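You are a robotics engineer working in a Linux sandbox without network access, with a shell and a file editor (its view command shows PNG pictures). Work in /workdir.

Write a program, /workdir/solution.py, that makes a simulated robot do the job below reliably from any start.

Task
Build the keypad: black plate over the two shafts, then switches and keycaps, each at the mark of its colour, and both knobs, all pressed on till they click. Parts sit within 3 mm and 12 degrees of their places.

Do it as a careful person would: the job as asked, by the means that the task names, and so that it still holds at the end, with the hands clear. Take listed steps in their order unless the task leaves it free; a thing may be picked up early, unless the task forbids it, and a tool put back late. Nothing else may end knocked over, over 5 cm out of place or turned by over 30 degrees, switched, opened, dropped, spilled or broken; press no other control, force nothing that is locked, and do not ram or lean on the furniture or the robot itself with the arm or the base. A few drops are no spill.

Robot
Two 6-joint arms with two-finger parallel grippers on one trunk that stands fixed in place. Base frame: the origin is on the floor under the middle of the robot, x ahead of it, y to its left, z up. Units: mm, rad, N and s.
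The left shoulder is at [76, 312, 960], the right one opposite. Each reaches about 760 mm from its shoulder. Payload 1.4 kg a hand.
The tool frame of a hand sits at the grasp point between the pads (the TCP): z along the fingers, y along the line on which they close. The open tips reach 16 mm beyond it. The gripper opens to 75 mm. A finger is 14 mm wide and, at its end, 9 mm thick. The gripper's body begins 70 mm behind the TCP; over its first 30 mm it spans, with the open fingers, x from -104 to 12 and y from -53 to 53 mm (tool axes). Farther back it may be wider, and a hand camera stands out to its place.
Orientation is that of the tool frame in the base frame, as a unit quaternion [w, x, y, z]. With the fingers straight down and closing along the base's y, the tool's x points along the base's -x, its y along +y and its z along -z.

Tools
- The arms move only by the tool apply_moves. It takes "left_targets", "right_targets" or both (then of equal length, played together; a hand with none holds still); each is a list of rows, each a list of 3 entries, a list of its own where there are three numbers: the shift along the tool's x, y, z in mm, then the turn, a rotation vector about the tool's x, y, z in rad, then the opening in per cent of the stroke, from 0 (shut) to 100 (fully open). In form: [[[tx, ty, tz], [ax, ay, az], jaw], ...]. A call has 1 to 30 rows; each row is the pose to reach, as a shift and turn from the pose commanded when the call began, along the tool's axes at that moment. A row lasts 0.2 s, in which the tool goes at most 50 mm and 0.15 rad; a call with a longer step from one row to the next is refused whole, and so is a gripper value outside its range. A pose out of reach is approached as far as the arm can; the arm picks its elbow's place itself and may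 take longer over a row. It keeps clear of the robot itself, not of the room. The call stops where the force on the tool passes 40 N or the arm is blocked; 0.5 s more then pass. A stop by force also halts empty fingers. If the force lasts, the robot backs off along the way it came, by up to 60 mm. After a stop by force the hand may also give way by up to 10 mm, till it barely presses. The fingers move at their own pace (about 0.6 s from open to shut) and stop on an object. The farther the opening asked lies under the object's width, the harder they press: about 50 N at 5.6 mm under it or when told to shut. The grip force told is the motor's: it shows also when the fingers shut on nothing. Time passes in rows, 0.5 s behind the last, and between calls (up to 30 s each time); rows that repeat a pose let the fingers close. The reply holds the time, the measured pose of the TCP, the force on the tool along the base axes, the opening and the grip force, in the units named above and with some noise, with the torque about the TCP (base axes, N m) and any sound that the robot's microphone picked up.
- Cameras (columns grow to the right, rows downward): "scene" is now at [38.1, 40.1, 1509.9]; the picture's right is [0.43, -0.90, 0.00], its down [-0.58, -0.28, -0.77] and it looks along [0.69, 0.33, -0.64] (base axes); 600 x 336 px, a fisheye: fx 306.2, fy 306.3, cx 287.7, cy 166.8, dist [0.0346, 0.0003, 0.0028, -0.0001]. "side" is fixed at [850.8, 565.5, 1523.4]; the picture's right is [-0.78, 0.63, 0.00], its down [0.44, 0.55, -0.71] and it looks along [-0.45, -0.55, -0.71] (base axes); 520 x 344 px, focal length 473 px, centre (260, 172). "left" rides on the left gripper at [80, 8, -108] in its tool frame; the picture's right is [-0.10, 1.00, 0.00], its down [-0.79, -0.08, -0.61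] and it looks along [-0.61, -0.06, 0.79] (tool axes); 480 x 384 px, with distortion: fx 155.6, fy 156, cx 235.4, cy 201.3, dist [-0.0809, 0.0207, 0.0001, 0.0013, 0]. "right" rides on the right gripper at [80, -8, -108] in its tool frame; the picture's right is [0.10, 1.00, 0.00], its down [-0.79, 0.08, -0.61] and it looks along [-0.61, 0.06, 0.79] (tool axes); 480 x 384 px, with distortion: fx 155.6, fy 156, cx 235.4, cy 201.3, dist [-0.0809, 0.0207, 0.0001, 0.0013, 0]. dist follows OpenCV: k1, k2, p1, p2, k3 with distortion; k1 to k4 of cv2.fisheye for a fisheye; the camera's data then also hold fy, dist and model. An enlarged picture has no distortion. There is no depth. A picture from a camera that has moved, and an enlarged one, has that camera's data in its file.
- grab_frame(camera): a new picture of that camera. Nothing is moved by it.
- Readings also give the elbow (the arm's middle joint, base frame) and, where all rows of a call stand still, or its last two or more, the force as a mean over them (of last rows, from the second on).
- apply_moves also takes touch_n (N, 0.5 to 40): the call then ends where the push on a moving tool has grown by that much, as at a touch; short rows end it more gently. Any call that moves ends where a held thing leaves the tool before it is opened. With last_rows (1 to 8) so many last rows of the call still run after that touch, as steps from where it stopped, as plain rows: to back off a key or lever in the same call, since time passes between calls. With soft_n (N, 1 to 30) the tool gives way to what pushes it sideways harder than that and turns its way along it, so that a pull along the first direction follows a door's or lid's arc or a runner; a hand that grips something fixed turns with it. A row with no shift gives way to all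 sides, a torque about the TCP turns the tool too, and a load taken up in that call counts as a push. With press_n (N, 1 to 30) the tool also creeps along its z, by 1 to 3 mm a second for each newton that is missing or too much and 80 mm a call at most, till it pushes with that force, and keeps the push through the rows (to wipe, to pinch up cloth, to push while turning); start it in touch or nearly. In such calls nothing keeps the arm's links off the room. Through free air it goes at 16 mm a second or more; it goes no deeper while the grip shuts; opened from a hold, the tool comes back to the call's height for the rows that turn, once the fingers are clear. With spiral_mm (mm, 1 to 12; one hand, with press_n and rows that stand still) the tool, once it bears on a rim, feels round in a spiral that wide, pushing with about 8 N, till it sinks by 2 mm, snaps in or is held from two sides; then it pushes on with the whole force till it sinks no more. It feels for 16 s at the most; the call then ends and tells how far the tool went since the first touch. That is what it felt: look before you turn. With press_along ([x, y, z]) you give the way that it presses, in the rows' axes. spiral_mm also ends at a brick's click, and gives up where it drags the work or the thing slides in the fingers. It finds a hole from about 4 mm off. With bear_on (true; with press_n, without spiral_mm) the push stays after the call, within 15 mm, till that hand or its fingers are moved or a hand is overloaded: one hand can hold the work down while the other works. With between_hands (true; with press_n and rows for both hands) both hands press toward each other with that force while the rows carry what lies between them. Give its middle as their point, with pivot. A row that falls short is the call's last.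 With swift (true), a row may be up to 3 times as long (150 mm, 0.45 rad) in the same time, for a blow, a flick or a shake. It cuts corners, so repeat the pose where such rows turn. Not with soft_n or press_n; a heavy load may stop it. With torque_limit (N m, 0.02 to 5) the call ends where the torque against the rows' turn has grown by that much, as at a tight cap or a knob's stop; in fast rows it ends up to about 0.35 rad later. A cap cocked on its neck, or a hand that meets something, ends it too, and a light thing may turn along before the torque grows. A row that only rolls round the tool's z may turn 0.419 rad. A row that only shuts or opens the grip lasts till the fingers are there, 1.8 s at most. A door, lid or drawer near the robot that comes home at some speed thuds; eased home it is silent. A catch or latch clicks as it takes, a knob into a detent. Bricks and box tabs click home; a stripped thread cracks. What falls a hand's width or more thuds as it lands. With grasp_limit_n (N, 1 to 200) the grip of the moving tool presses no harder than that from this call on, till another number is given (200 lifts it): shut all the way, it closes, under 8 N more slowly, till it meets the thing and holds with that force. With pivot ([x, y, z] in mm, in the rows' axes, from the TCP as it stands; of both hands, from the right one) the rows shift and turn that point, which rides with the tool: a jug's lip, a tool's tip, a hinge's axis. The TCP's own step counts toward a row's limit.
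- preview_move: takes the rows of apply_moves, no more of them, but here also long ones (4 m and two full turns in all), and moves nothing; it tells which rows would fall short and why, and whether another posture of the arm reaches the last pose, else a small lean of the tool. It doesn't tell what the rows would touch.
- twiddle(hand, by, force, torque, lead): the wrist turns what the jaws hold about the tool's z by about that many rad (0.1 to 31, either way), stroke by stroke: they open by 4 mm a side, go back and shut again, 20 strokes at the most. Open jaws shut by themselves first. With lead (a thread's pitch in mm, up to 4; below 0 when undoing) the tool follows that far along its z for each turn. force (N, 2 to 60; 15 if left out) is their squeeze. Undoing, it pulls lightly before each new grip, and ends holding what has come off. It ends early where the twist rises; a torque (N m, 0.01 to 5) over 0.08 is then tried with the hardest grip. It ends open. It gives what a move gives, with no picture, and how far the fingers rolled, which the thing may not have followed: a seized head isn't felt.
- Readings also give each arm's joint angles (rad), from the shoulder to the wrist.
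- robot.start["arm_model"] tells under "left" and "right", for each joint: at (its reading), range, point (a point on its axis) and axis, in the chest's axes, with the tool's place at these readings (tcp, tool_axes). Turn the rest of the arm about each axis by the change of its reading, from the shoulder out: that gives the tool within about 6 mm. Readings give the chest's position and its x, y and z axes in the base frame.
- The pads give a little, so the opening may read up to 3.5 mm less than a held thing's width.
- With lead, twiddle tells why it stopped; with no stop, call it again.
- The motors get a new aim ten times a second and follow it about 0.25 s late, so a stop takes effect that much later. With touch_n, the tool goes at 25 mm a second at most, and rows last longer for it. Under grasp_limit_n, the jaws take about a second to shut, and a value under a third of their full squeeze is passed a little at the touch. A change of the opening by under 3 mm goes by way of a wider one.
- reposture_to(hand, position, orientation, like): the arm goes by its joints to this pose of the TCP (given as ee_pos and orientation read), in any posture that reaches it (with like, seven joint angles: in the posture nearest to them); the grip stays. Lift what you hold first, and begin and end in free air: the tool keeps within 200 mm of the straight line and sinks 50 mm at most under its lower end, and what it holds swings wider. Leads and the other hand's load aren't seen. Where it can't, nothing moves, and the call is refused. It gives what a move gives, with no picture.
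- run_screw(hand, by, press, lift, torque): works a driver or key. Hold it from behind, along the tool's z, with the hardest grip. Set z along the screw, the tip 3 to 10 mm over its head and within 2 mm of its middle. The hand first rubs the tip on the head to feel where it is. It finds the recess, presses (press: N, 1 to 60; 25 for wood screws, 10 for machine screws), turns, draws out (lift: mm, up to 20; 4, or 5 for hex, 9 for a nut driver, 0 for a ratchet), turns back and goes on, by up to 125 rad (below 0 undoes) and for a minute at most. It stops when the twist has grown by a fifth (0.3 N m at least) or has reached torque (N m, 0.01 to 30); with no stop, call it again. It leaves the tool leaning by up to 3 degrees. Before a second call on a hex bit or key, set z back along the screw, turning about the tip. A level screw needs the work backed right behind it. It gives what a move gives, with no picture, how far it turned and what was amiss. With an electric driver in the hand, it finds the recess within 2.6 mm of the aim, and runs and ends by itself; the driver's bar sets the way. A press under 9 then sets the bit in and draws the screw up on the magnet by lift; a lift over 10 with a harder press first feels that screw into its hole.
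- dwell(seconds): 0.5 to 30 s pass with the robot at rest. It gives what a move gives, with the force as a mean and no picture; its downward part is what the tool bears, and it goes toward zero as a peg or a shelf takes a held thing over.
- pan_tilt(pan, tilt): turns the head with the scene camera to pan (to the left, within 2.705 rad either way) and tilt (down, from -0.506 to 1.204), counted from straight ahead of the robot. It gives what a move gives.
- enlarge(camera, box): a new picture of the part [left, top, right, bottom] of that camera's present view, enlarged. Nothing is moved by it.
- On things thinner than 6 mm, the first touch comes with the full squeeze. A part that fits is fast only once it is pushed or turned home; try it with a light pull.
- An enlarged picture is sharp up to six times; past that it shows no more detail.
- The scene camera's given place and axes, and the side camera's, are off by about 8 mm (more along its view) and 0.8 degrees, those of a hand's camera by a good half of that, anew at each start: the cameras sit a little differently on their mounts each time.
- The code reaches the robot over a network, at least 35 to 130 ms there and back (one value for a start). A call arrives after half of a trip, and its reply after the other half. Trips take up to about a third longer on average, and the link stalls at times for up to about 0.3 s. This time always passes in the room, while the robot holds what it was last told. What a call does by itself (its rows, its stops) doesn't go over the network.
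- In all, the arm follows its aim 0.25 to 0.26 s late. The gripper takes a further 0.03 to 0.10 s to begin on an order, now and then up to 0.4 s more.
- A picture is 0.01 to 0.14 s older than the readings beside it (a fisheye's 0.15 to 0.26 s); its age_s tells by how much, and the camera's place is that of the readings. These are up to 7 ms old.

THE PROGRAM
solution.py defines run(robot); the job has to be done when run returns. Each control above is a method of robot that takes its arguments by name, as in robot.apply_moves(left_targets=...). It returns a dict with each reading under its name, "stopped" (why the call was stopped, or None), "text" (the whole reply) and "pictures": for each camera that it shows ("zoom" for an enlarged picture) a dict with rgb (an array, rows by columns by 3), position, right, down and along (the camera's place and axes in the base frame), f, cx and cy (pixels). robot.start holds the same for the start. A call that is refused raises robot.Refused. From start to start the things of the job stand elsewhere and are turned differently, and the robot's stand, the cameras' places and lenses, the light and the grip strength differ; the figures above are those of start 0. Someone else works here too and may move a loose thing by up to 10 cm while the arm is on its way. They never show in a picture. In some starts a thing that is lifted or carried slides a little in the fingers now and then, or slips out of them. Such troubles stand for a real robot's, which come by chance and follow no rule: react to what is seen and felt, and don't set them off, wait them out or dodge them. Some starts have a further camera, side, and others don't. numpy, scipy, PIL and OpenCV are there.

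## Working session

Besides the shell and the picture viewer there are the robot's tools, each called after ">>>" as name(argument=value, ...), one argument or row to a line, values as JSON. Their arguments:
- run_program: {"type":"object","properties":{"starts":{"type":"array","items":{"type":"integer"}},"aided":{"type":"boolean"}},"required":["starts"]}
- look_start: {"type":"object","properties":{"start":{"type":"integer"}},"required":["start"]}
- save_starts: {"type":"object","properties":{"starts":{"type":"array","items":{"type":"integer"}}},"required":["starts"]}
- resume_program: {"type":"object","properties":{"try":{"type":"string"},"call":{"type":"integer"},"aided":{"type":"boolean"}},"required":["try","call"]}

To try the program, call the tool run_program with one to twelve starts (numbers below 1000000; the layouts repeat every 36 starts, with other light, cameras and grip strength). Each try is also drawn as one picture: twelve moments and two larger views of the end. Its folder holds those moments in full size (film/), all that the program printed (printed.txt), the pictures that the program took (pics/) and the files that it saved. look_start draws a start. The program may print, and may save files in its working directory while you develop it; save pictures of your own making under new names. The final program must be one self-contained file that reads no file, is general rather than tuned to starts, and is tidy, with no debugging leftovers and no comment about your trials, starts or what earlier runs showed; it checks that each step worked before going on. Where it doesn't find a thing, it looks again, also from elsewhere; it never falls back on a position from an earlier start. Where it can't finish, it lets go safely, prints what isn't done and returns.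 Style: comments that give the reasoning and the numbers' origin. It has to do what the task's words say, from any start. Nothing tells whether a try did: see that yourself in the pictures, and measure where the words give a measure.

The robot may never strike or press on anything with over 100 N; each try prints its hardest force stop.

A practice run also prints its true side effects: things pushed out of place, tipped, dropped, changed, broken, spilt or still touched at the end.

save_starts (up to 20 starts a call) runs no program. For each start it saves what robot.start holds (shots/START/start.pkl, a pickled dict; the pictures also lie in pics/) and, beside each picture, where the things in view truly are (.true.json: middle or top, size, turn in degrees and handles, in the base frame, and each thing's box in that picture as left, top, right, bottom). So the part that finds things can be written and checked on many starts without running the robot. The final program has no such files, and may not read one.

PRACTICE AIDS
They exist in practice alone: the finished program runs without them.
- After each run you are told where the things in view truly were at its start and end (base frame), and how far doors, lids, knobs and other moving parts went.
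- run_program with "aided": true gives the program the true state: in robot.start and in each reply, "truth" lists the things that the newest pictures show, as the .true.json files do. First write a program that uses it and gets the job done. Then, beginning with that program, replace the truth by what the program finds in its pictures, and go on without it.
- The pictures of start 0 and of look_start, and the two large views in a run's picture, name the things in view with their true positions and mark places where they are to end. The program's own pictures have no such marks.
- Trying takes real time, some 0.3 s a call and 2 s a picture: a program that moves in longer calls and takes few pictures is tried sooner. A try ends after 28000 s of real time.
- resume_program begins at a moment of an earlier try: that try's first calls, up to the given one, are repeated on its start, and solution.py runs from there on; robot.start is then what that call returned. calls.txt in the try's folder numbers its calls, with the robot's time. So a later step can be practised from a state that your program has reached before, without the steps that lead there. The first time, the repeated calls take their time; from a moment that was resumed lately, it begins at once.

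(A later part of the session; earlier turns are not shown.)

```bash
cd /workdir && cat src/h_work.py
```

```text
# ------------------------------------------------------------------ the work

def surround(shape, pose, margin):
    return carry(pose, box_corners(shape.corners.min(0) - margin, shape.corners.max(0) + margin))


class Load:
    """A part in a hand."""

    def __init__(self, arm, part, held):
        self.arm, self.part = arm, part
        # Its pose in the tool frame: as last seen, and as it was gripped.
        self.held = self.gripped = held
        self.clicks = arm.clicks

    @property
    def pose(self):
        return self.arm.pose @ self.held

    @property
    def clicked(self):
        return self.arm.clicks > self.clicks

    @property
    def lost(self):
        # The pads give by up to 3.5 mm.
        return self.arm.opening < self.part.width - 4

    def hand_for(self, pose):
        return pose @ inverse(self.held)


class Builder:
    def __init__(self, robot):
        self.robot = robot
        self.arms = [Arm(robot, "left"), Arm(robot, "right")]
        self.bench = None
        self.head_error = np.eye(4)
        self.stale = True
        self.busy = set(self.arms)
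        self.load = None
        self.failures = []

    # -------------------------------------------------------------- getting about

    def park(self, arm):
        """Out to the side and high, where it hides nothing and is in no one's way."""
        if arm in self.busy:
            goal = hand_pose((135, 580 * arm.side, arm.root[2] + 90), 75 * DEG * arm.side, 5 * DEG)
            self.travel(arm, goal)
            self.busy.remove(arm)

    def travel(self, arm, goal, jaw=None):
        """Up, across and down. Across it goes with the TCP 95 mm over the table, which clears
        the case and the clutter, or higher where one end or the robot's beam calls for it."""
        for other in self.arms:
            if other is not arm and self.bench:
                self.park(other)
        self.busy.add(arm)
        start, goal = arm.pose, arm.within_reach(goal)
        height = max(start[2, 3], goal[2, 3], self.bench.level + 95 if self.bench else 0)
        points = hand_points(arm.STROKE)
        if self.load and self.load.arm is arm:
            points = np.vstack([points, carry(self.load.held, self.load.part.shape.corners)])
        while True:
            rise, fall = (arm.within_reach(shift(z=height - pose[2, 3]) @ pose) for pose in (start, goal))
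            across = arm.swing(rise, fall)
            if min(box_distance(carry(pose, points), *BEAM).min() for pose in across) > 15:
                break
            height += 20
        if height > start[2, 3] + 5:
            arm.line(rise, 20)
        if not any(arm.follow([*arm.swing(arm.pose, fall), fall], jaw) for _ in range(3)):
            raise Setback(f"the {arm.hand} arm does not get across")
        if height > goal[2, 3] + 5:
            arm.line(goal, 25)

    # -------------------------------------------------------------- looking

    def overview(self, pan):
        for arm in self.arms:
            self.park(arm)
        # At this tilt the picture holds all that the arms can reach; six boxes tile that part.
        self.robot.pan_tilt(pan=pan, tilt=1.1)
        view = join([self.robot.enlarge(camera="scene", box=[x, y, x + 160, y + 120])["pictures"]["zoom"]
                     for y in (40, 165) for x in (48, 208, 368)])
        view.pose = self.head_error @ view.pose
        return view

    def vantages(self):
        """Views from the hands, along the front of the beam and then farther out."""
        middle = self.bench.case[1, 3] if self.bench else 0
        for x, arm in itertools.product((270, 430), sorted(self.arms, key=lambda arm: -arm.side * middle)):
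            for side in (1, -1):
                height = self.bench.level + 170 if self.bench else arm.root[2]
                self.travel(arm, hand_pose((x, arm.root[1] + 60 * side, height), 75 * DEG * side, 0), Arm.STROKE)
                yield arm, arm.look(carry(arm.pose, box_corners((-80, -150, 170), (150, 150, 170))))

    def begin(self):
        """Finds the case, and through it the table's height and the errors of head and arm."""
        orders = list(itertools.permutations(COLOURS))
        # A table's top lies some 200 mm under the shoulders; the marks' spacing tells just where.
        guess = self.arms[0].root[2] - 200
        for pan in (0.0, 0.5, -0.5):
            view = self.overview(pan)
            if found := find_case(view, guess, orders):
                break
        else:
            view = None
            found = next(filter(None, (find_case(sight, guess, orders, [arm.fingers()], 0.1)
                                       for arm, sight in self.vantages())), None)
        if not found:
            raise Setback("the case is nowhere to be seen")
        bench = self.bench = Bench(*found)
        seen = bench.case
        self.calibrate(min(self.arms, key=lambda arm: np.linalg.norm(arm.root - seen[:3, 3])), 15)
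        bench.level = bench.case[2, 3] - CASE_HEIGHT
        # The head's picture is off by up to 3 cm; if by more, the case has been moved since.
        if view and distance(seen, bench.case) < 35:
            self.head_error = bench.case @ inverse(seen)
            view.pose = self.head_error @ view.pose
            self.survey(view)

    def survey(self, view=None):
        bench = self.bench
        view = view or self.overview(0.0)
        found = find_case(view, bench.case[2, 3], [bench.order], bench.fitted())
        if found and distance(found[0], bench.case) > 10:
            bench.case = upright((*found[0][:2, 3], bench.case[2, 3]), yaw_of(found[0]))
        loose = [part for part in bench.parts if not part.home and not (self.load and self.load.part is part)]
        for part in loose:
            part.pose = None
        bench.identify(view, loose, [], 0.3)
        bench.map_clutter(view)
        self.stale = False
        show_map(bench, view)  # DBG

    def find(self, part):
        if self.stale or part.pose is None:
            self.survey()
        views = self.vantages()
        while part.pose is None:
            arm, view = next(views, (None, None))
            if not view:
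                raise Setback(f"the {part.name} is nowhere to be seen")
            self.bench.identify(view, [part], [arm.fingers()], 0.55)

    def in_the_way(self, arm):
        carried = [(self.load.part.shape, self.load.pose)] if self.load else []
        return [arm.fingers(), *carried]

    def see_case(self, arm, lean=0.015):
        """Measures the case from the hand as it stands, and returns the view."""
        bench = self.bench
        shape, guess = case_shape(bench.order), level_off(bench.case)
        others = self.in_the_way(arm) + bench.scenery()[1:]
        for margin in (12 if arm.calibrated else 35, 120, 12):
            view = arm.look(surround(shape, guess, margin))
            if margin < 100:
                pose, share = fit_case(view, bench.order, guess, others, lean)
                log("case", pv(pose), share, sketch(view, shape, pose, others), dump("case", view, shape, guess, others))  # DBG
                if share > 0.8:
                    bench.case = pose
                    return view
            found = find_case(view, guess[2, 3], [bench.order], self.in_the_way(arm), lean)
            log("case lost", found and pv(found[0]))  # DBG
            if found:
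                guess = level_off(found[0])
        raise Setback("the case is not where it was")

    def see_part(self, arm, part, guess, spread, reaches, others):
        view = arm.look(surround(part.shape, guess, 5))
        others = [arm.fingers(), *others]
        pose, share = track(part.shape, guess, [view], others, spread, reaches)
        log("part", part.name, pv(pose), "moved", pv(inverse(guess) @ pose), share, sketch(view, part.shape, pose, others), dump(part.name, view, part.shape, guess, others))  # DBG
        return pose, share, view

    # -------------------------------------------------------------- calibration

    def calibrate(self, arm, doubt):
        """The camera sits some 5 mm off its given place, and the wrist's joints read up to 6 degrees
        wrong. The fingertips show the first. The case shows the second: it stands level, and in one
        place (known to doubt mm), from whichever side it is seen."""
        bench, known = self.bench, level_off(self.bench.case)
        middle = carry(known, (0, -7, 0))
        outward = unit((middle - arm.root) * (1, 1, 0))
        sights, tips = [], (0, np.eye(4))
        for turned, tilt in ((0, 10), (0, 38), (-60, 10), (60, 10), (-30, 35), (30, 35)):
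            heading = np.arctan2(outward[1], outward[0]) + turned * DEG
            poses = (hand_pose(middle + (90 + 0.5 * back) * UP - back * outward, heading, tilt * DEG)
                     for back in range(0, 400, 20))
            pose = next((pose for pose in poses if arm.strain(pose) < 1), None)
            if pose is None or unit(carry(inverse(pose @ arm.mount), middle))[2] < np.cos(42 * DEG):
                continue
            self.travel(arm, pose, Arm.STROKE)
            if tips[0] < 0.95:
                tips = max(tips, arm.see_fingertips(), key=lambda fit: fit[0])
                arm.mount = tips[1] if tips[0] > 0.6 else arm.mount
            try:
                view = self.see_case(arm, 0.1)
            except Setback:
                continue
            sights.append((arm.read, inverse(view.pose) @ bench.case))
            bench.case, tweak, misfit = arm.fit_offsets(sights, known, doubt)
        if not sights or tips[0] < 0.6 or misfit > 5:
            arm.offsets, bench.case = np.zeros(6), known
            raise Setback(f"the {arm.hand} arm's views of the case do not agree")
        arm.mount = tweak @ arm.mount
        arm.calibrated = True

    # -------------------------------------------------------------- taking a part

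    def spot(self, arm, part):
        """Finds the part from above: where it was, or else anywhere within 12 cm of that."""
        bench = self.bench
        others = [arm.fingers(), *bench.scenery(part)]
        for margin in (30, 120):
            view = arm.look(surround(part.shape, part.pose, margin))
            seen = [(share - distance(pose, part.pose) / 400, pose)
                    for share, pose in bench.sightings(view, part, others) if share > 0.55
                    and all(distance(pose, other) > 13 for _, other in bench.scenery(part)[1:] if part.kind != "plate")]
            if seen:
                pose = max(seen, key=lambda sighting: sighting[0])[1]
                log("spot", part.name, pv(pose), "off", pose[:3, 3] - part.pose[:3, 3], [round(s[0], 2) for s in seen], sketch(view, part.shape, pose, others, sc=1))  # DBG
                return part.nearest(level_off(pose), part.pose), view
            log("not spotted", part.name, [(round(q, 2), pv(T)) for q, T in bench.sightings(view, part, others)], sketch(view, part.shape, part.pose, others, sc=1))  # DBG
        bench.mistakes.append((part.name, part.pose))
        raise Setback(f"the {part.name} is not where it was seen")

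    def take(self, arm, part, hand):
        """Takes the part with the hand so placed; False if the part turns out to be elsewhere."""
        part.pose = part.nearest(part.pose, turn("z", heading_of(hand)))
        grip = inverse(part.pose) @ hand
        across = abs(carry(inverse(grip), part.shape.corners)[:, 1])
        opening = (part.width if part.kind == "knob" else 2 * across.max()) + TAKE_GAP
        self.travel(arm, shift(z=65) @ hand, opening)
        pose, above = self.spot(arm, part)
        moved = distance(pose, part.pose) > 15 or abs(yaw_of(inverse(pose) @ part.pose)) > 15 * DEG
        part.pose = pose
        if moved or arm.strain(pose @ grip) == np.inf:
            return False
        self.straddle(arm, part, grip, above)
        held = inverse(arm.pose) @ part.pose
        arm.grip(0)
        if not part.width - 4 < arm.opening < opening - TAKE_GAP + 2.5:
            arm.grip(opening)
            raise Setback(f"the fingers missed the {part.name}")
        # Closing, they push the part to the middle, and turn it square if it nearly was.
        centre = carry(held, (0, 0, part.middle))
        held = shift(y=-centre[1]) @ held
        askew = wrap(np.arctan2(-held[1, 0], held[1, 1]), 2 * np.pi / part.turns)
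        if abs(askew) < SKEW / 2:
            held = held @ turn("z", askew)
        self.load, part.pose = Load(arm, part, held), None
        log("held0", pv(held))  # DBG
        return True

    def straddle(self, arm, part, grip, above):
        """Lowers the open fingers round the part, in stages with a look after each: the arm misses
        its aim by a few per cent of a move."""
        spotted = part.pose

        def standing_on(level):
            point = above.at_height(carry(spotted, (0, 0, part.middle)), level + part.middle)
            return upright(point - part.middle * UP, yaw_of(spotted))

        def error(guess, spread):
            pose, share, _ = self.see_part(arm, part, guess, (0.01, 0.01, 0.1, *spread), (5, 3, 1.5, 0.6),
                                           self.bench.scenery(part))
            if share < 0.3:
                raise Setback(f"the {part.name} was lost from sight")
            part.pose = part.nearest(level_off(pose), part.pose)
            log("  take error", (inverse(upright(arm.pose[:3, 3], yaw_of(arm.pose))) @ part.pose @ grip)[:3, 3])  # DBG
            return (inverse(upright(arm.pose[:3, 3], yaw_of(arm.pose))) @ part.pose @ grip)[:3, 3]

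        # Keycaps and knobs mirror the wood, so that their size tells their distance to 4 mm only.
        # The fingertips feel for the table, on which the line of sight then places them.
        by_touch = part.kind in ("keycap", "knob")
        guess, spread = spotted, (3, 3, 3)
        if by_touch and abs(spotted[2, 3] - self.bench.level) < 10:
            part.pose = guess = standing_on(self.bench.level)
            spread = (3, 3, 1)
        for height in (22, 15, 15):
            arm.line(arm.within_reach(shift(z=height) @ part.pose @ grip, 4), 10)
            if abs(error(guess, spread)[1]) < 2.5:
                break
        if by_touch:
            arm.line(arm.within_reach(shift(z=4 - part.low) @ part.pose @ grip, 4), 5)
            arm.feel(shift(z=-part.low) @ part.pose @ grip)
            level = carry(arm.pose, [(PAD_HALF, 0, PAD_END), (-PAD_HALF, 0, PAD_END)])[:, 2].min()
            log("  felt", level, "seen", spotted[2, 3], "bench", self.bench.level)  # DBG
            part.pose = guess = standing_on(level)
            spread = (1.5, 1.5, 0.2)
        # A switch must be held clear of the plate that it sinks into; a knob is high enough for more.
        bounds = np.array([1.8, 2.0, {"keycap": 1.5, "knob": 2.5}.get(part.kind, 1.0)])
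        for attempt in range(5):
            if attempt or part.kind != "keycap":
                arm.line(arm.within_reach(part.pose @ grip, 4), 5)
            if (abs(error(guess, spread)) < bounds * (1 + 0.25 * attempt)).all():
                return
        raise Setback(f"the fingers do not get round the {part.name}")

    def see_load(self):
        """Measures the part in the fingers. Its distance is known best from how it was gripped,
        unless it has slid."""
        load = self.load
        arm, part = load.arm, load.part
        if load.lost:
            raise Setback(f"the {part.name} slipped out")
        roll, play = {"plate": (0.1, 1.5), "switch": (0.01, 1.5), "keycap": (0.01, 0.7), "knob": (0.01, 0.5)}[part.kind]
        others = self.bench.scenery()
        pose, share, view = self.see_part(arm, part, arm.pose @ load.gripped, (roll, 0.03, 0.02, play, 0.5, play),
                                          (2.5, 1.2, 0.6), others)
        if share < 0.7:
            slid, better = track(part.shape, load.pose, [view], [arm.fingers(), *others],
                                 (roll, 0.2, 0.02, 3, 0.5, 3), (7, 4, 2, 1, 0.6))
            log("  slid?", pv(inverse(pose) @ slid), better)  # DBG
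            if better > share + 0.15:
                pose, share, load.gripped = slid, better, inverse(arm.pose) @ slid
        if share < 0.35:
            raise Setback(f"the {part.name} sits badly in the fingers")
        load.held = inverse(arm.pose) @ pose

    def let_go(self, gap):
        arm, part = self.load.arm, self.load.part
        part.pose = level_off(self.load.pose)
        arm.grip(arm.opening + gap + 1)
        self.load = None
        arm.line(arm.within_reach(shift(z=35) @ arm.pose), 10)

    def put_down(self):
        arm, part = self.load.arm, self.load.part
        cost, hand = Planner(self.bench, self.arms, part, self.failures).lay_down(arm, self.load.held)
        if cost == np.inf:
            raise Setback(f"there is no free place for the {part.name}")
        self.travel(arm, shift(z=25) @ hand)
        arm.line(shift(z=6) @ hand, 8)
        arm.feel(hand)
        self.let_go(TAKE_GAP)

    # -------------------------------------------------------------- fitting a part

    def bring(self, seat):
        """Carries the held part over its seat, and after the case if that has been moved."""
        load, bench = self.load, self.bench
        arm, part = load.arm, load.part
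        for _ in range(3):
            before = bench.case
            self.travel(arm, load.hand_for(shift(z=part.entry + 32) @ before @ seat))
            try:
                self.see_case(arm)
                if distance(bench.case, before) < 12:
                    return seat
                self.stale = True
            except Setback:
                self.survey()
            planner = Planner(bench, self.arms, part, self.failures)
            cost, seat = planner.seat_for(arm, tilt_of(inverse(load.held)))
            if cost > min(planner.seat_for(other, tilt)[0] for other in self.arms for tilt in TILTS) + RELAY:
                raise Setback(f"the case has been moved, and the {part.name} needs another grip")
        raise Setback("the case cannot be made out from the hand")

    def see_seat(self, seat):
        """The held part's seat in the base frame. A switch goes by its hole in the plate, which
        has 1 mm of play."""
        arm, bench = self.load.arm, self.bench
        view = self.see_case(arm)
        if self.load.part.kind != "switch":
            return bench.case @ seat
        others = [*self.in_the_way(arm), *bench.fitted()[1:]]
        plate, share = track(bench.plate.shape, bench.case, [view], others,
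                             (0.001, 0.001, 0.01, 0.7, 0.7, 0.05), (2, 1, 0.6))
        log("  plate", pv(inverse(bench.case) @ plate), share)  # DBG
        return (plate if share > 0.5 else bench.case) @ seat

    def hover(self, seat, place, rim, heights, bound):
        """Steers the held part to just over the rim of its seat, looking after each move.
        Gives the seat's pose, or None if the part is not in line with it."""
        load = self.load
        reach = np.array([(x, 0, 0) for x in (SHAFT_X if load.part.kind == "plate" else (0,))])
        for attempt in range(4):
            for height in heights:
                load.arm.line(load.hand_for(shift(z=rim + height) @ place), 4)
                place = self.see_seat(seat)
                error = carry(load.pose, reach) - carry(place, reach)
                log("  MISS", load.part.name, pv(shift(z=-rim) @ inverse(place) @ load.pose))  # DBG
                # Already in: pulling it out again might lift the case.
                if load.clicked or error[:, 2].max() < rim - 2.5:
                    return place
            if np.linalg.norm(error[:, :2], axis=1).max() < bound * (1 + 0.3 * attempt):
                return place
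        return None

    def try_seat(self, seat, rim, heights, bound):
        """Lines the part up and pushes it in lightly. Gives how high over its seat it stays."""
        load = self.load
        place = self.hover(seat, self.see_seat(seat), rim, heights, bound)
        if place is None:
            return np.inf
        if not load.clicked:
            # Enough to go in, too little to wrench the part if it has missed.
            load.arm.press(load.hand_for(shift(z=-2) @ place), 3)
        if load.clicked:
            self.see_case(load.arm); log("  ON", load.part.name, pv(inverse(self.bench.case @ seat) @ load.pose))  # DBG
            return 0.0
        self.see_case(load.arm)
        log("  TOUCH", load.part.name, pv(inverse(self.bench.case @ seat) @ load.pose))  # DBG
        return (load.pose - self.bench.case @ seat)[2, 3]

    def insert(self, seat):
        """Brings the held part to its seat and pushes it on; lets go only once it is on."""
        load, bench = self.load, self.bench
        arm, part = load.arm, load.part
        seat = self.bring(seat)
        bias = 0.0
        # One camera is least sure along its line of sight, so later tries aim nearer and farther.
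        for ahead in (0, 0, 0, 1.2, -1.2, 2.4, -2.4, 0):
            arm.line(load.hand_for(shift(z=part.entry + 14) @ bench.case @ seat), 8)
            self.see_load()
            high = self.try_seat(seat @ shift(bias + ahead), part.entry, (7, 2.5), 1.2)
            if part.kind == "knob" and abs(high - part.entry) < 2.5:
                # It stands on the shaft, whose height is known: that tells the camera's error.
                sight = carry(inverse(load.held), arm.mount[:3, 3]) - (0, 0, part.middle)
                bias = np.clip(sight[0] / sight[2] * (high - part.entry), -2.5, 2.5)
                log("  bias", bias)  # DBG
            if high > part.entry / 2:
                continue
            if part.kind == "plate":
                # On the shafts it has 2 mm of play, but over their collars, 4.5 mm high, only 1.
                for _ in range(5):
                    if high > 2.5:
                        high = self.try_seat(seat, COLLAR, (2,), 0.7)
            elif not load.clicked:
                # The catches take up to 10 N.
                arm.press(load.hand_for(shift(z=-2) @ bench.case @ seat), 10)
                self.see_case(arm); log("  ON2", part.name, pv(inverse(bench.case @ seat) @ load.pose), load.clicked)  # DBG
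                if part.kind == "keycap" and not load.clicked:
                    continue
            arm.ease()
            self.let_go(LEAVE_GAP)
            return self.finish(load, seat)
        raise Setback(f"the {part.name} does not go on")

    def see_seated(self, arm, part, seat):
        """How far the part is from its seat, as a pose; None if it is not there at all."""
        bench = self.bench
        view = self.see_case(arm)
        place = part.nearest(bench.case @ part.seat, bench.case @ seat)
        others = [entry for entry in bench.scenery(part) if entry[0] is not part.shape]
        pose, share, _ = self.see_part(arm, part, place, (0.02, 0.02, 0.02, 1, 1, 2), (5, 3, 1.5, 0.6), others)
        error = inverse(place) @ pose
        # A bare switch has a keycap's colour and nearly its outline, but a white stem.
        covered = part.kind != "keycap" or view.painted(carry(place, circle(3, part.top - 5, 8)), part.paint) > 0.6
        log("  CHECK", part.name, pv(error), share, covered)  # DBG
        return error if share > 0.35 and covered and np.hypot(*error[:2, 3]) < 3.5 else None

    def finish(self, load, seat):
        """Checks the part in its seat, and presses on it with shut fingers until it is home."""
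        arm, part, bench = load.arm, load.part, self.bench
        heading, tilt = heading_of(arm.pose), tilt_of(arm.pose)
        for push, force in enumerate((10, 16, None)):
            error = self.see_seated(arm, part, seat)
            if error is None:
                break
            # The plate has no catch; it is home when it lies flat after a push.
            high = carry(error, part.shape.corners)[:, 2].max() - part.top
            if load.clicked or part.kind == "plate" and push and high < 2 or not force and error[2, 3] < 0.5:
                part.home = True
                return
            if force:
                # The pads' lowest edge bears on the middle of the part's top.
                hand = hand_pose((0, 0, 0), heading, tilt)
                edge = np.copysign(PAD_HALF - 2, tilt) * ramp(abs(tilt), 0, 8 * DEG)
                top = carry(bench.case @ part.seat, (0, 0, part.top + error[2, 3]))
                hand[:3, 3] = top - carry(hand, (edge, 0, PAD_END))
                arm.line(shift(z=8) @ hand, 8, 0)
                arm.line(shift(z=3) @ hand, 3)
                arm.press(shift(z=-2) @ hand, force)
                self.see_case(arm); log("  TIPS", carry(inverse(bench.case) @ arm.pose, [(7, 0, 16), (-7, 0, 16)]).ravel())  # DBG
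                arm.ease()
                arm.line(arm.within_reach(shift(z=25) @ hand), 10)
        raise Setback(f"the {part.name} does not sit in its place")

    # -------------------------------------------------------------- the whole job

    def fit(self, part):
        self.find(part)
        for _ in range(8):
            arm, hand, seat = Planner(self.bench, self.arms, part, self.failures).plan()
            if not arm.calibrated:
                self.calibrate(arm, 5)
                continue
            try:
                if not self.take(arm, part, hand):
                    continue
            except Setback:
                self.failures.append((arm, hand))
                raise
            if seat is None:
                self.put_down()
            else:
                return self.insert(seat)
        raise Setback(f"the {part.name} does not come within reach")

    def recover(self):
        """Empties a hand that a setback has left holding something."""
        load = self.load
        if not load:
            return
        if load.lost:
            self.load = None
        elif load.clicked:
            load.arm.ease()
            self.let_go(LEAVE_GAP)
            self.finish(load, load.part.seat)
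        else:
            self.survey()
            self.put_down()

    def ready(self, part):
        """Whether what lies under the part is on."""
        if part.kind == "keycap":
            return any(other.home for other in self.bench.parts if other.name == f"{part.paint} switch")
        return part.kind == "plate" or self.bench.plate.home

    def build(self):
        self.begin()
        for kind in Part.KINDS:
            for part in self.bench.parts * 4:
                if part.kind == kind and not part.home and self.ready(part):
                    try:
                        self.recover()
                        if not part.home:
                            self.fit(part)
                    except Setback as setback:
                        log("SETBACK", part.name, str(setback)); print(part.name, "-", setback)  # DBG
                        self.stale = True
        self.recover()
        for arm in self.arms:
            self.park(arm)
        print("not done:", [part.name for part in self.bench.parts if not part.home])


def run(robot):
    Builder(robot).build()
```

```bash
cd /workdir && cat src/a_geom.py src/b_shapes.py src/c_vision.py
```

```text
"""Builds the keypad: plate, four switches, four keycaps and two knobs, in that order.

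The head camera finds the things to about a centimetre. All finer work goes by the
camera on the hand: wire models of the parts are fitted to the edges in its pictures,
so a held part and its seat are measured in one frame, whatever the motors read.

Poses are 4 x 4 matrices; lengths are in mm, angles in rad, forces in N.
"""
import functools
import itertools

import cv2
import numpy as np
from scipy.ndimage import map_coordinates
from scipy.optimize import least_squares
from scipy.spatial import ConvexHull
from scipy.spatial.transform import Rotation

DEG = np.pi / 180
UP = np.array([0.0, 0.0, 1.0])


class Setback(Exception):
    """A step did not work out; the caller looks again and tries anew."""


# ------------------------------------------------------------------ poses

def shift(x=0.0, y=0.0, z=0.0):
    pose = np.eye(4)
    pose[:3, 3] = x, y, z
    return pose


def turn(axis, angle):
    i, j = {"x": (1, 2), "y": (2, 0), "z": (0, 1)}[axis]
    pose = np.eye(4)
    pose[i, i] = pose[j, j] = np.cos(angle)
    pose[j, i], pose[i, j] = np.sin(angle), -np.sin(angle)
    return pose


def from_vector(vector):
    """The pose of a rotation vector and a shift, given as six numbers."""
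    pose = shift(*vector[3:])
    pose[:3, :3] = Rotation.from_rotvec(vector[:3]).as_matrix()
    return pose


def to_vector(pose):
    return np.r_[Rotation.from_matrix(pose[:3, :3]).as_rotvec(), pose[:3, 3]]


def inverse(pose):
    result = np.eye(4)
    result[:3, :3] = pose[:3, :3].T
    result[:3, 3] = -pose[:3, :3].T @ pose[:3, 3]
    return result


def carry(pose, points):
    return np.asarray(points, float) @ pose[:3, :3].T + pose[:3, 3]


def unit(vectors):
    return vectors / (np.linalg.norm(vectors, axis=-1, keepdims=True) + 1e-12)


def wrap(angle, period=2 * np.pi):
    return (angle + period / 2) % period - period / 2


def yaw_of(pose):
    return np.arctan2(pose[1, 0], pose[0, 0])


def lean_of(pose):
    return np.arccos(np.clip(pose[2, 2], -1, 1))


def upright(position, yaw):
    return shift(*position) @ turn("z", yaw)


def level_off(pose):
    return upright(pose[:3, 3], yaw_of(pose))


def distance(first, second):
    """Between two poses, seen from above."""
    return np.linalg.norm(first[:2, 3] - second[:2, 3])


def straight(start, goal, pace):
    """Poses on the straight way to goal, pace mm and 0.1 rad apart at the most."""
    way = to_vector(inverse(start) @ goal)
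    count = int(np.ceil(max(np.linalg.norm(way[3:]) / pace, np.linalg.norm(way[:3]) / 0.1, 1e-3)))
    return [start @ from_vector(way * part) for part in np.linspace(0, 1, count + 1)[1:]]


def box_corners(low, high):
    return np.array(list(itertools.product(*zip(low, high))), float)


# ------------------------------------------------------------------ the things

COLOURS = ("red", "yellow", "green", "blue")

# Sizes as measured in enlarged pictures. The case's frame lies in its top face, in the
# middle of the row of sockets; a part's frame lies in the middle of its underside.
CASE_HEIGHT = 20.0
CASE_LOW, CASE_HIGH = (-98.0, -40.0, -CASE_HEIGHT), (98.0, 26.0, 0.0)
SOCKET_X = (-42.0, -14.0, 14.0, 42.0)
SHAFT_X = (-76.0, 76.0)
MARK_Y = -29.0
COLLAR = 4.5


class Shape:
    """Convex blocks, and points along their edges at which pictures are searched."""

    def __init__(self):
        self.blocks, self.paints, self.corners = [], [], np.zeros((0, 3))
        self.samples = []
        self._edges = None

    def block(self, corners, paint):
        planes = np.unique(ConvexHull(corners).equations.round(6), axis=0)
        self.blocks.append(planes)
        self.paints.append(paint)
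        self.corners = np.vstack([self.corners, corners])
        return self

    def edge(self, start, end, normals, paint, step):
        """An edge of the last block. It counts where just one of its two faces shows."""
        start, end = np.array(start, float), np.array(end, float)
        count = max(1, round(np.linalg.norm(end - start) / step))
        for part in (np.arange(count) + 0.7) / (count + 0.4):
            self.samples.append((start + part * (end - start), unit(end - start), *normals,
                                 paint, len(self.blocks) - 1))

    def stack(self, levels, paint, step=1.5, x=0.0, sides=4, rims=None):
        """A block through level outlines (z, half length[, half width]), square or round."""
        angles = (np.arange(sides) + 0.5) * 2 * np.pi / sides
        outline = np.c_[np.cos(angles), np.sin(angles)] * (np.sqrt(2) if sides == 4 else 1)
        rings = np.array([np.c_[outline * half + (x, 0), np.full(sides, z)] for z, *half in levels])
        self.block(rings.reshape(-1, 3), paint)
        if step is None:
            return self
        onward = np.roll(rings, -1, axis=1)
        walls = unit(np.cross((onward - rings)[:-1], rings[1:] - rings[:-1]))
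        faces = [np.tile(-UP, (sides, 1)), *walls, np.tile(UP, (sides, 1))]
        for k, i in itertools.product(range(len(rings)), range(sides)):
            if rims is None or k in rims:
                self.edge(rings[k, i], onward[k, i], (faces[k][i], faces[k + 1][i]), paint, step)
            if k < len(walls):
                self.edge(rings[k, i], rings[k + 1, i], (walls[k, i - 1], walls[k, i]), paint, step)
        return self

    def patch(self, outline, paint, step, brink=False):
        """A painted area, anticlockwise, on top of the last block. At the block's brink an edge
        does not count where its wall shows as a thin strip, whose foot could be taken for it."""
        for start, end in zip(outline, np.roll(outline, -1, axis=0)):
            outward = unit(np.cross(end - start, UP))
            self.edge(start, end, (UP, outward if brink else 0.01 * outward - UP), paint, step)
            if brink:
                self.edge(start, end, (outward - 0.3 * UP, -UP), paint, step)
        return self

    @property
    def edges(self):
        if self._edges is None:
            self._edges = [np.array(column) for column in zip(*self.samples)]
        return self._edges


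def rectangle(x, y, length, width, z=0.0):
    signs = np.array([(-1, -1), (1, -1), (1, 1), (-1, 1)])
    return np.c_[signs * (length / 2, width / 2) + (x, y), np.full(4, z)]


def circle(radius, z, count=36):
    angles = np.arange(count) * 2 * np.pi / count
    return np.c_[radius * np.cos(angles), radius * np.sin(angles), np.full(count, z)]


@functools.cache
def case_shape(order, marks_only=False):
    shape = Shape().block(box_corners(CASE_LOW, CASE_HIGH), "body")
    for x, colour in zip(SOCKET_X, order):
        shape.patch(rectangle(x, MARK_Y, 19.9, 13.3, 0.3), colour, 3)
    if not marks_only:
        shape.patch(rectangle(0, -7, 196, 66), "pale", 4, brink=True)
    for x in SHAFT_X:
        shape.stack([(0.1, 4.5), (COLLAR, 4.5), (16, 3)], "steel", None, x, 8)
    return shape


def plate_shape():
    # Its sides mirror what is near, so only the top's rims count.
    shape = Shape().stack([(0, 91.85, 17.85), (3.7, 91.85, 17.85)], "dark", 3, rims=(1,))
    for x in SOCKET_X:
        shape.patch(rectangle(x, 0, 14.8, 14.8, 3.7), "any", 2)
    return shape


def switch_shape(colour):
    shape = Shape().stack([(-0.2, 5.8), (1.5, 6.87), (7, 6.87)], "dark", rims=(0, 1))
    shape.stack([(7, 7.72), (13.8, 7.72), (15.4, 6.35)], colour)
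    shape.stack([(15.4, 3.55), (17.3, 3.55)], "pale")
    return shape.stack([(17.3, 2.2), (20, 2.2), (21.25, 1.45)], "pale", rims=(1, 2))


def keycap_shape(colour, s=(8.9, 6.6, 10.8, 7.3, 8.92)):
    return Shape().stack([(0, s[0]), (s[1], s[4]), (s[2], s[3])], colour)


def knob_shape(s=(10.5, 15.5)):
    # Its fluted side mirrors the table, so only the top counts.
    shape = Shape().stack([(0, 11), (s[1] - 1, 11), (s[1], s[0])], "steel", None, sides=12)
    return shape.patch(circle(s[0], s[1]), "pale", 2)


class Part:
    """A part, its place on the case, and where it was last seen."""

    # width: between the pads.  turns: how many ways round it fits (24 stands for any).
    # low: of the pads over its underside; a switch's plate level is 6.5 mm up its side.
    # middle: the height of its painted patch.  depth: of its underside over the case's top
    # when home.  rim: the same when it has missed and stands on a shaft, plate or stem.
    KINDS = {
        # kind:   width, turns, low, middle, depth, rim
        "plate":  (36.0, 2, 0.0, 3.7, 0.0, 16.0),
        "switch": (15.5, 4, 8.0, 11.0, -2.5, 4.0),
        "keycap": (18.0, 4, 1.0, 5.4, 14.5, 18.75),
        "knob":   (22.0, 24, 4.0, 15.5, 5.0, 16.0),
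    }

    def __init__(self, kind, x, paint, shape):
        self.kind, self.paint, self.shape = kind, paint, shape
        self.name = f"{paint} {kind}" if paint in COLOURS else kind
        self.width, self.turns, self.low, self.middle, depth, rim = self.KINDS[kind]
        self.seat, self.entry = shift(x, 0, depth), rim - depth
        self.top = shape.corners[:, 2].max()
        self.pose = None
        self.home = False

    def turned(self, pose):
        """The poses in which the part looks and fits the same."""
        return [pose @ turn("z", 2 * np.pi * k / self.turns) for k in range(self.turns)]

    def nearest(self, pose, other):
        """Of those poses, the one that is turned most like the other."""
        if self.kind == "knob":
            return pose @ turn("z", yaw_of(inverse(pose) @ other))
        return max(self.turned(pose), key=lambda option: np.trace(inverse(option) @ other))


def keypad_parts(order):
    """The parts in the order of fitting."""
    return [Part("plate", 0, "dark", plate_shape()),
            *(Part("switch", x, colour, switch_shape(colour)) for x, colour in zip(SOCKET_X, order)),
            *(Part("keycap", x, colour, keycap_shape(colour)) for x, colour in zip(SOCKET_X, order)),
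            *(Part("knob", x, "pale", knob_shape()) for x in SHAFT_X)]


# The pads are 14 mm wide and end 16 mm beyond the TCP. The hand's camera shows the fingers
# tapering to a tip 1.8 mm thick at (8, 12) in the tool's x and z; the far edge slopes.
PAD_HALF, PAD_END, PAD_THICK = 7.0, 16.0, 9.0
TIP_X, TIP_Z = 8.0, 11.9


@functools.cache
def finger_shape(opening):
    shape = Shape()
    sections = [(TIP_Z, -3.5, 1.8), (-14.6, -26, 6.4), (-49, -68, 21.5)]
    front = np.array([1.0, 0, 0])
    for side, pair in itertools.product((-1, 1), zip(sections, sections[1:])):
        shape.block(np.vstack([box_corners((back, side * opening / 2, z),
                                           (TIP_X, side * (opening / 2 + thick), z))
                               for z, back, thick in pair]), "dark")
        start, end = (np.array([TIP_X, side * (opening / 2 + thick), z]) for z, _, thick in pair)
        shape.edge(start, end + (0 if start[2] == TIP_Z else 0.6) * (start - end),
                   (front, unit(side * np.cross(front, end - start))), "dark", 1.5)
        if start[2] == TIP_Z:
            shape.edge(start - (0, side * 1.6, 0), start - (0, side * 0.5, 0), (front, UP), "dark", 0.25)
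    return shape

# ------------------------------------------------------------------ pictures

def ramp(values, low, high):
    return np.clip((values - low) / (high - low), 0, 1)


def likeness(rgb, paint):
    """How much colours look like a paint; it falls by about 1 across that paint's edge."""
    rgb = np.asarray(rgb, np.float32)
    if paint == "any":
        return 2 * np.log(rgb.mean(-1).clip(0) + 15)
    if paint == "pale":
        # Wood and the four colours all lack one primary, white and steel do not.
        return 1.2 * np.log(rgb.min(-1).clip(0) + 15)
    if paint == "dark":
        # Low for black and for its grey sheen, high for wood even in shadow, and for white.
        return -1.5 * np.log((rgb[..., 0] - 0.6 * rgb[..., 2]).clip(0) + 12)
    hsv = cv2.cvtColor(rgb.reshape(-1, 1, 3).clip(0, 255) / 255, cv2.COLOR_RGB2HSV).reshape(rgb.shape)
    hue, saturation = (hsv[..., 0] + 60) % 360 - 60, hsv[..., 1]
    # Hue outlasts shade and glare. The wood's is 25 to 31 degrees and the warm-lit white's
    # saturation up to 0.32, which sets the bounds for red and yellow.
    rise, fall, least = {"red": ((-30, -15), (19, 12), 0.35), "yellow": ((30, 38), (75, 62), 0.35),
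                         "green": ((60, 85), (185, 165), 0.15), "blue": ((180, 200), (270, 250), 0.1)}[paint]
    return (ramp(hue, *rise) * ramp(hue, *fall) * ramp(saturation, least, least + 0.15)
            * ramp(hsv[..., 2], 0.04, 0.1))


class View:
    """An enlarged (so undistorted) picture and the pose of its camera."""

    def __init__(self, picture, pose):
        self.rgb = cv2.GaussianBlur(picture["rgb"].astype(np.float32), (0, 0), 0.6)
        self.focal = picture["f"]
        self.centre = np.array([picture["cx"], picture["cy"]]) - 0.5
        self.size = np.array(self.rgb.shape[1::-1])
        self.pose = pose
        self.mask = functools.cache(self.paint_mask)

    @property
    def eye(self):
        return self.pose[:3, 3]

    def pixels(self, points):
        local = carry(inverse(self.pose), points)
        return local[..., :2] / np.maximum(local[..., 2:], 1) * self.focal + self.centre

    def shows(self, points, border=0):
        pixels = self.pixels(points)
        return ((pixels >= border) & (pixels <= self.size - 1 - border)).all(-1)

    def on_level(self, pixels, z):
        """Where the rays through these pixels meet the level plane at height z."""
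        flat = (np.asarray(pixels, float) - self.centre) / self.focal
        rays = np.concatenate([flat, np.ones(flat.shape[:-1] + (1,))], -1) @ self.pose[:3, :3].T
        return self.eye + rays * (z - self.eye[2]) / np.minimum(rays[..., 2:], -1e-3)

    def at_height(self, points, z):
        """The points at height z that are seen in line with these."""
        return self.on_level(self.pixels(points), z)

    def colours(self, pixels):
        return np.stack([map_coordinates(self.rgb[..., k], [pixels[..., 1], pixels[..., 0]],
                                         order=1, mode="nearest") for k in range(3)], -1)

    def paint_mask(self, paint):
        if paint in COLOURS:
            return likeness(self.rgb, paint) > 0.6
        # White, steel and black are greys, with a saturation under 0.48; wood's is over 0.55.
        brightest = self.rgb.max(-1)
        grey = (self.rgb.min(-1) > 0.52 * brightest) & ~self.mask("blue") & ~self.mask("green")
        if paint == "pale":
            return grey & (brightest > 0.55 * np.percentile(brightest[::4, ::4], 75))
        return grey & (brightest < 125)

    def painted(self, points, paint):
        """The share of these points at which the picture shows that paint."""
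        columns, rows = self.pixels(points).round().astype(int).clip(0, self.size - 1).T
        return self.mask(paint)[rows, columns].mean()

    def blobs(self, paint, z, least, most):
        """The patches of a paint that span least to most mm2 at height z: their middles,
        with x along their length."""
        mask = cv2.morphologyEx(self.mask(paint).astype(np.uint8), cv2.MORPH_OPEN, np.ones((3, 3)))
        found = []
        for contour in cv2.findContours(mask, cv2.RETR_LIST, cv2.CHAIN_APPROX_SIMPLE)[0]:
            hull = cv2.convexHull(contour)
            moments = cv2.moments(hull)
            if moments["m00"] < 12 or cv2.contourArea(contour, oriented=True) > 0:
                continue
            point = self.on_level(np.array([moments["m10"], moments["m01"]]) / moments["m00"], z)
            sight = point - self.eye
            depth = sight @ self.pose[:3, 2]
            pixel_area = (depth / self.focal) ** 2 * depth / np.linalg.norm(sight)
            if least < (moments["m00"] + cv2.arcLength(hull, True) / 2) * pixel_area < most:
                centre, sides, angle = cv2.minAreaRect(self.on_level(hull, z)[:, 0, :2].astype(np.float32))
                if max(sides) > 100:
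                    # Perspective draws a long patch's centroid toward the camera.
                    point[:2] = centre
                found.append(upright(point, (angle + 90 * (sides[1] > sides[0])) * DEG))
        return found


def crossings(planes, starts, ways):
    """The stretch (first, last) of each line start + t * way that lies in a convex block."""
    heights = starts @ planes[:, :3].T + planes[:, 3]
    slopes = ways @ planes[:, :3].T
    times = -heights / np.where(abs(slopes) < 1e-9, 1e-9, slopes)
    entering = slopes < -1e-9
    return np.where(entering, times, -np.inf).max(1), np.where(entering, np.inf, times).min(1)


def in_sight(points, eye, others):
    """Which of the points none of the other shapes hides."""
    clear = np.ones(len(points), bool)
    for shape, pose in others:
        starts = carry(inverse(pose), points)
        ways = unit(carry(inverse(pose), eye) - starts)
        for planes in shape.blocks:
            enter, leave = crossings(planes, starts, ways)
            clear &= leave < np.maximum(enter, 1.0)
    return clear


def outline(shape, pose, view, others):
    """The shape's edge points that the view should show, and the outward direction at each."""
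    points, tangents, first, second, paints, owners = shape.edges
    eye = carry(inverse(pose), view.eye)
    sights = unit(eye - points)
    chosen = np.flatnonzero((((sights * first).sum(1) > 0) != ((sights * second).sum(1) > 0))
                            & view.shows(carry(pose, points), 4))
    outward = unit(np.cross(tangents[chosen], sights[chosen]))
    outward *= np.sign((outward * (first + second)[chosen]).sum(1))[:, None]
    clear = np.ones(len(chosen), bool)
    for other, other_pose in [(shape, pose), *others]:
        relative = inverse(other_pose) @ pose
        for side in (-0.7, 0.7):
            starts = carry(relative, points[chosen] + side * outward)
            ways = unit(carry(relative, eye) - starts)
            for k, (planes, paint) in enumerate(zip(other.blocks, other.paints)):
                enter, leave = crossings(planes, starts, ways)
                hit = (enter < leave) & ~((other_pose is pose) & (owners[chosen] == k))
                # Hidden behind that block, or lost against it for having the same paint.
                clear &= ~(hit & ((leave > 1.0) | ((side > 0) & (paints[chosen] == paint))))
    return chosen[clear], outward[clear]


def find_edges(shape, pose, view, others, reach):
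    """Seeks each outline point's edge within reach (mm) across it.

    Gives the points (shape's frame), the normals of the planes through the camera and the
    edges found (base frame), each point's mm per pixel, and how distinct its edge is."""
    chosen, outward = outline(shape, pose, view, others)
    points, tangents, paints = shape.edges[0][chosen], shape.edges[1][chosen], shape.edges[4][chosen]
    if not len(chosen):
        return points, points, np.zeros(0), np.zeros(0)
    pixels = view.pixels(carry(pose, points))
    along = unit(view.pixels(carry(pose, points + 0.1 * tangents)) - pixels)
    across = along[:, ::-1] * (1, -1)
    across *= np.sign((across * (view.pixels(carry(pose, points + 0.1 * outward)) - pixels)).sum(1))[:, None]
    scales = (carry(pose, points) - view.eye) @ view.pose[:3, 2] / view.focal
    limits = np.maximum(reach / scales, 2.0)
    steps = np.arange(-np.ceil(limits.max()) - 4, np.ceil(limits.max()) + 4.1, 0.5)
    lines = pixels[:, None] + across[:, None] * steps[:, None]
    profiles = np.mean([view.colours(lines + k * along[:, None]) for k in (-1.5, 0, 1.5)], 0)
    likes = np.zeros(profiles.shape[:2])
    for paint in set(paints):
        likes[paints == paint] = likeness(profiles[paints == paint], paint)
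    falls, middles = likes[:, 4:-12] - likes[:, 12:-4], steps[8:-8]
    falls[paints == "any"] = abs(falls[paints == "any"])
    nearness = 1 - 0.4 * (middles / limits[:, None]) ** 2
    best = np.where(nearness >= 0.6, np.tanh(1.3 * falls) * nearness, -9).argmax(1)
    rows = np.arange(len(best))[:, None]
    # The edge lies where the colour changes fastest; that is free of the paints' thresholds.
    window = best[:, None] + 8 + np.arange(-4, 5)
    contrast = unit(profiles[rows, window[:, :1] - 1] - profiles[rows, window[:, -1:] + 1])
    slopes = ((profiles[rows, window - 1] - profiles[rows, window + 1]) * contrast).sum(-1)
    weights = (slopes - 0.5 * slopes.max(1, keepdims=True)).clip(1e-6)
    found = pixels + across * ((steps[window] * weights).sum(1) / weights.sum(1))[:, None]
    rays = np.c_[(found - view.centre) / view.focal, np.ones(len(found))]
    normals = unit(np.cross(rays, np.c_[along, np.zeros(len(found))])) @ view.pose[:3, :3].T
    return points, normals, scales, ramp(falls[rows[:, 0], best], 0.12, 0.45)


def track(shape, guess, views, others, spread, reaches):
    """Fits a shape's pose to the views' edges, searching ever more narrowly.

    spread is how far the guess may be off (three turns, three shifts, in the shape's frame).
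    Gives the pose and the share of the outline that then lies on edges."""
    pose, share = guess, 0.0
    stiffness = 1 / np.asarray(spread, float) ** 2
    for reach in reaches:
        found = [find_edges(shape, pose, view, others, reach) for view in views]
        points, normals, scales, distinct = (np.concatenate(column) for column in zip(*found))
        if len(points) < 8:
            return pose, 0.0
        eyes = np.concatenate([np.tile(view.eye, (len(edges[0]), 1)) for view, edges in zip(views, found)])
        # Neighbouring points err alike, so each is trusted to 0.25 mm or a pixel only.
        noise = np.hypot(0.25, scales)
        for _ in range(5):
            misses = ((carry(pose, points) - eyes) * normals).sum(1)
            local = normals @ pose[:3, :3]
            slopes = np.c_[np.cross(points, local), local]
            weights = distinct / noise ** 2 / (1 + (misses / np.maximum(reach / 3, 0.7 * scales)) ** 2)
            step = np.linalg.solve(slopes.T * weights @ slopes + np.diag(stiffness),
                                   -slopes.T @ (weights * misses) - stiffness * to_vector(inverse(guess) @ pose))
            pose = pose @ from_vector(step)
        share = np.mean(distinct * (abs(misses) < np.maximum(0.35, scales)))
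    return pose, share
```

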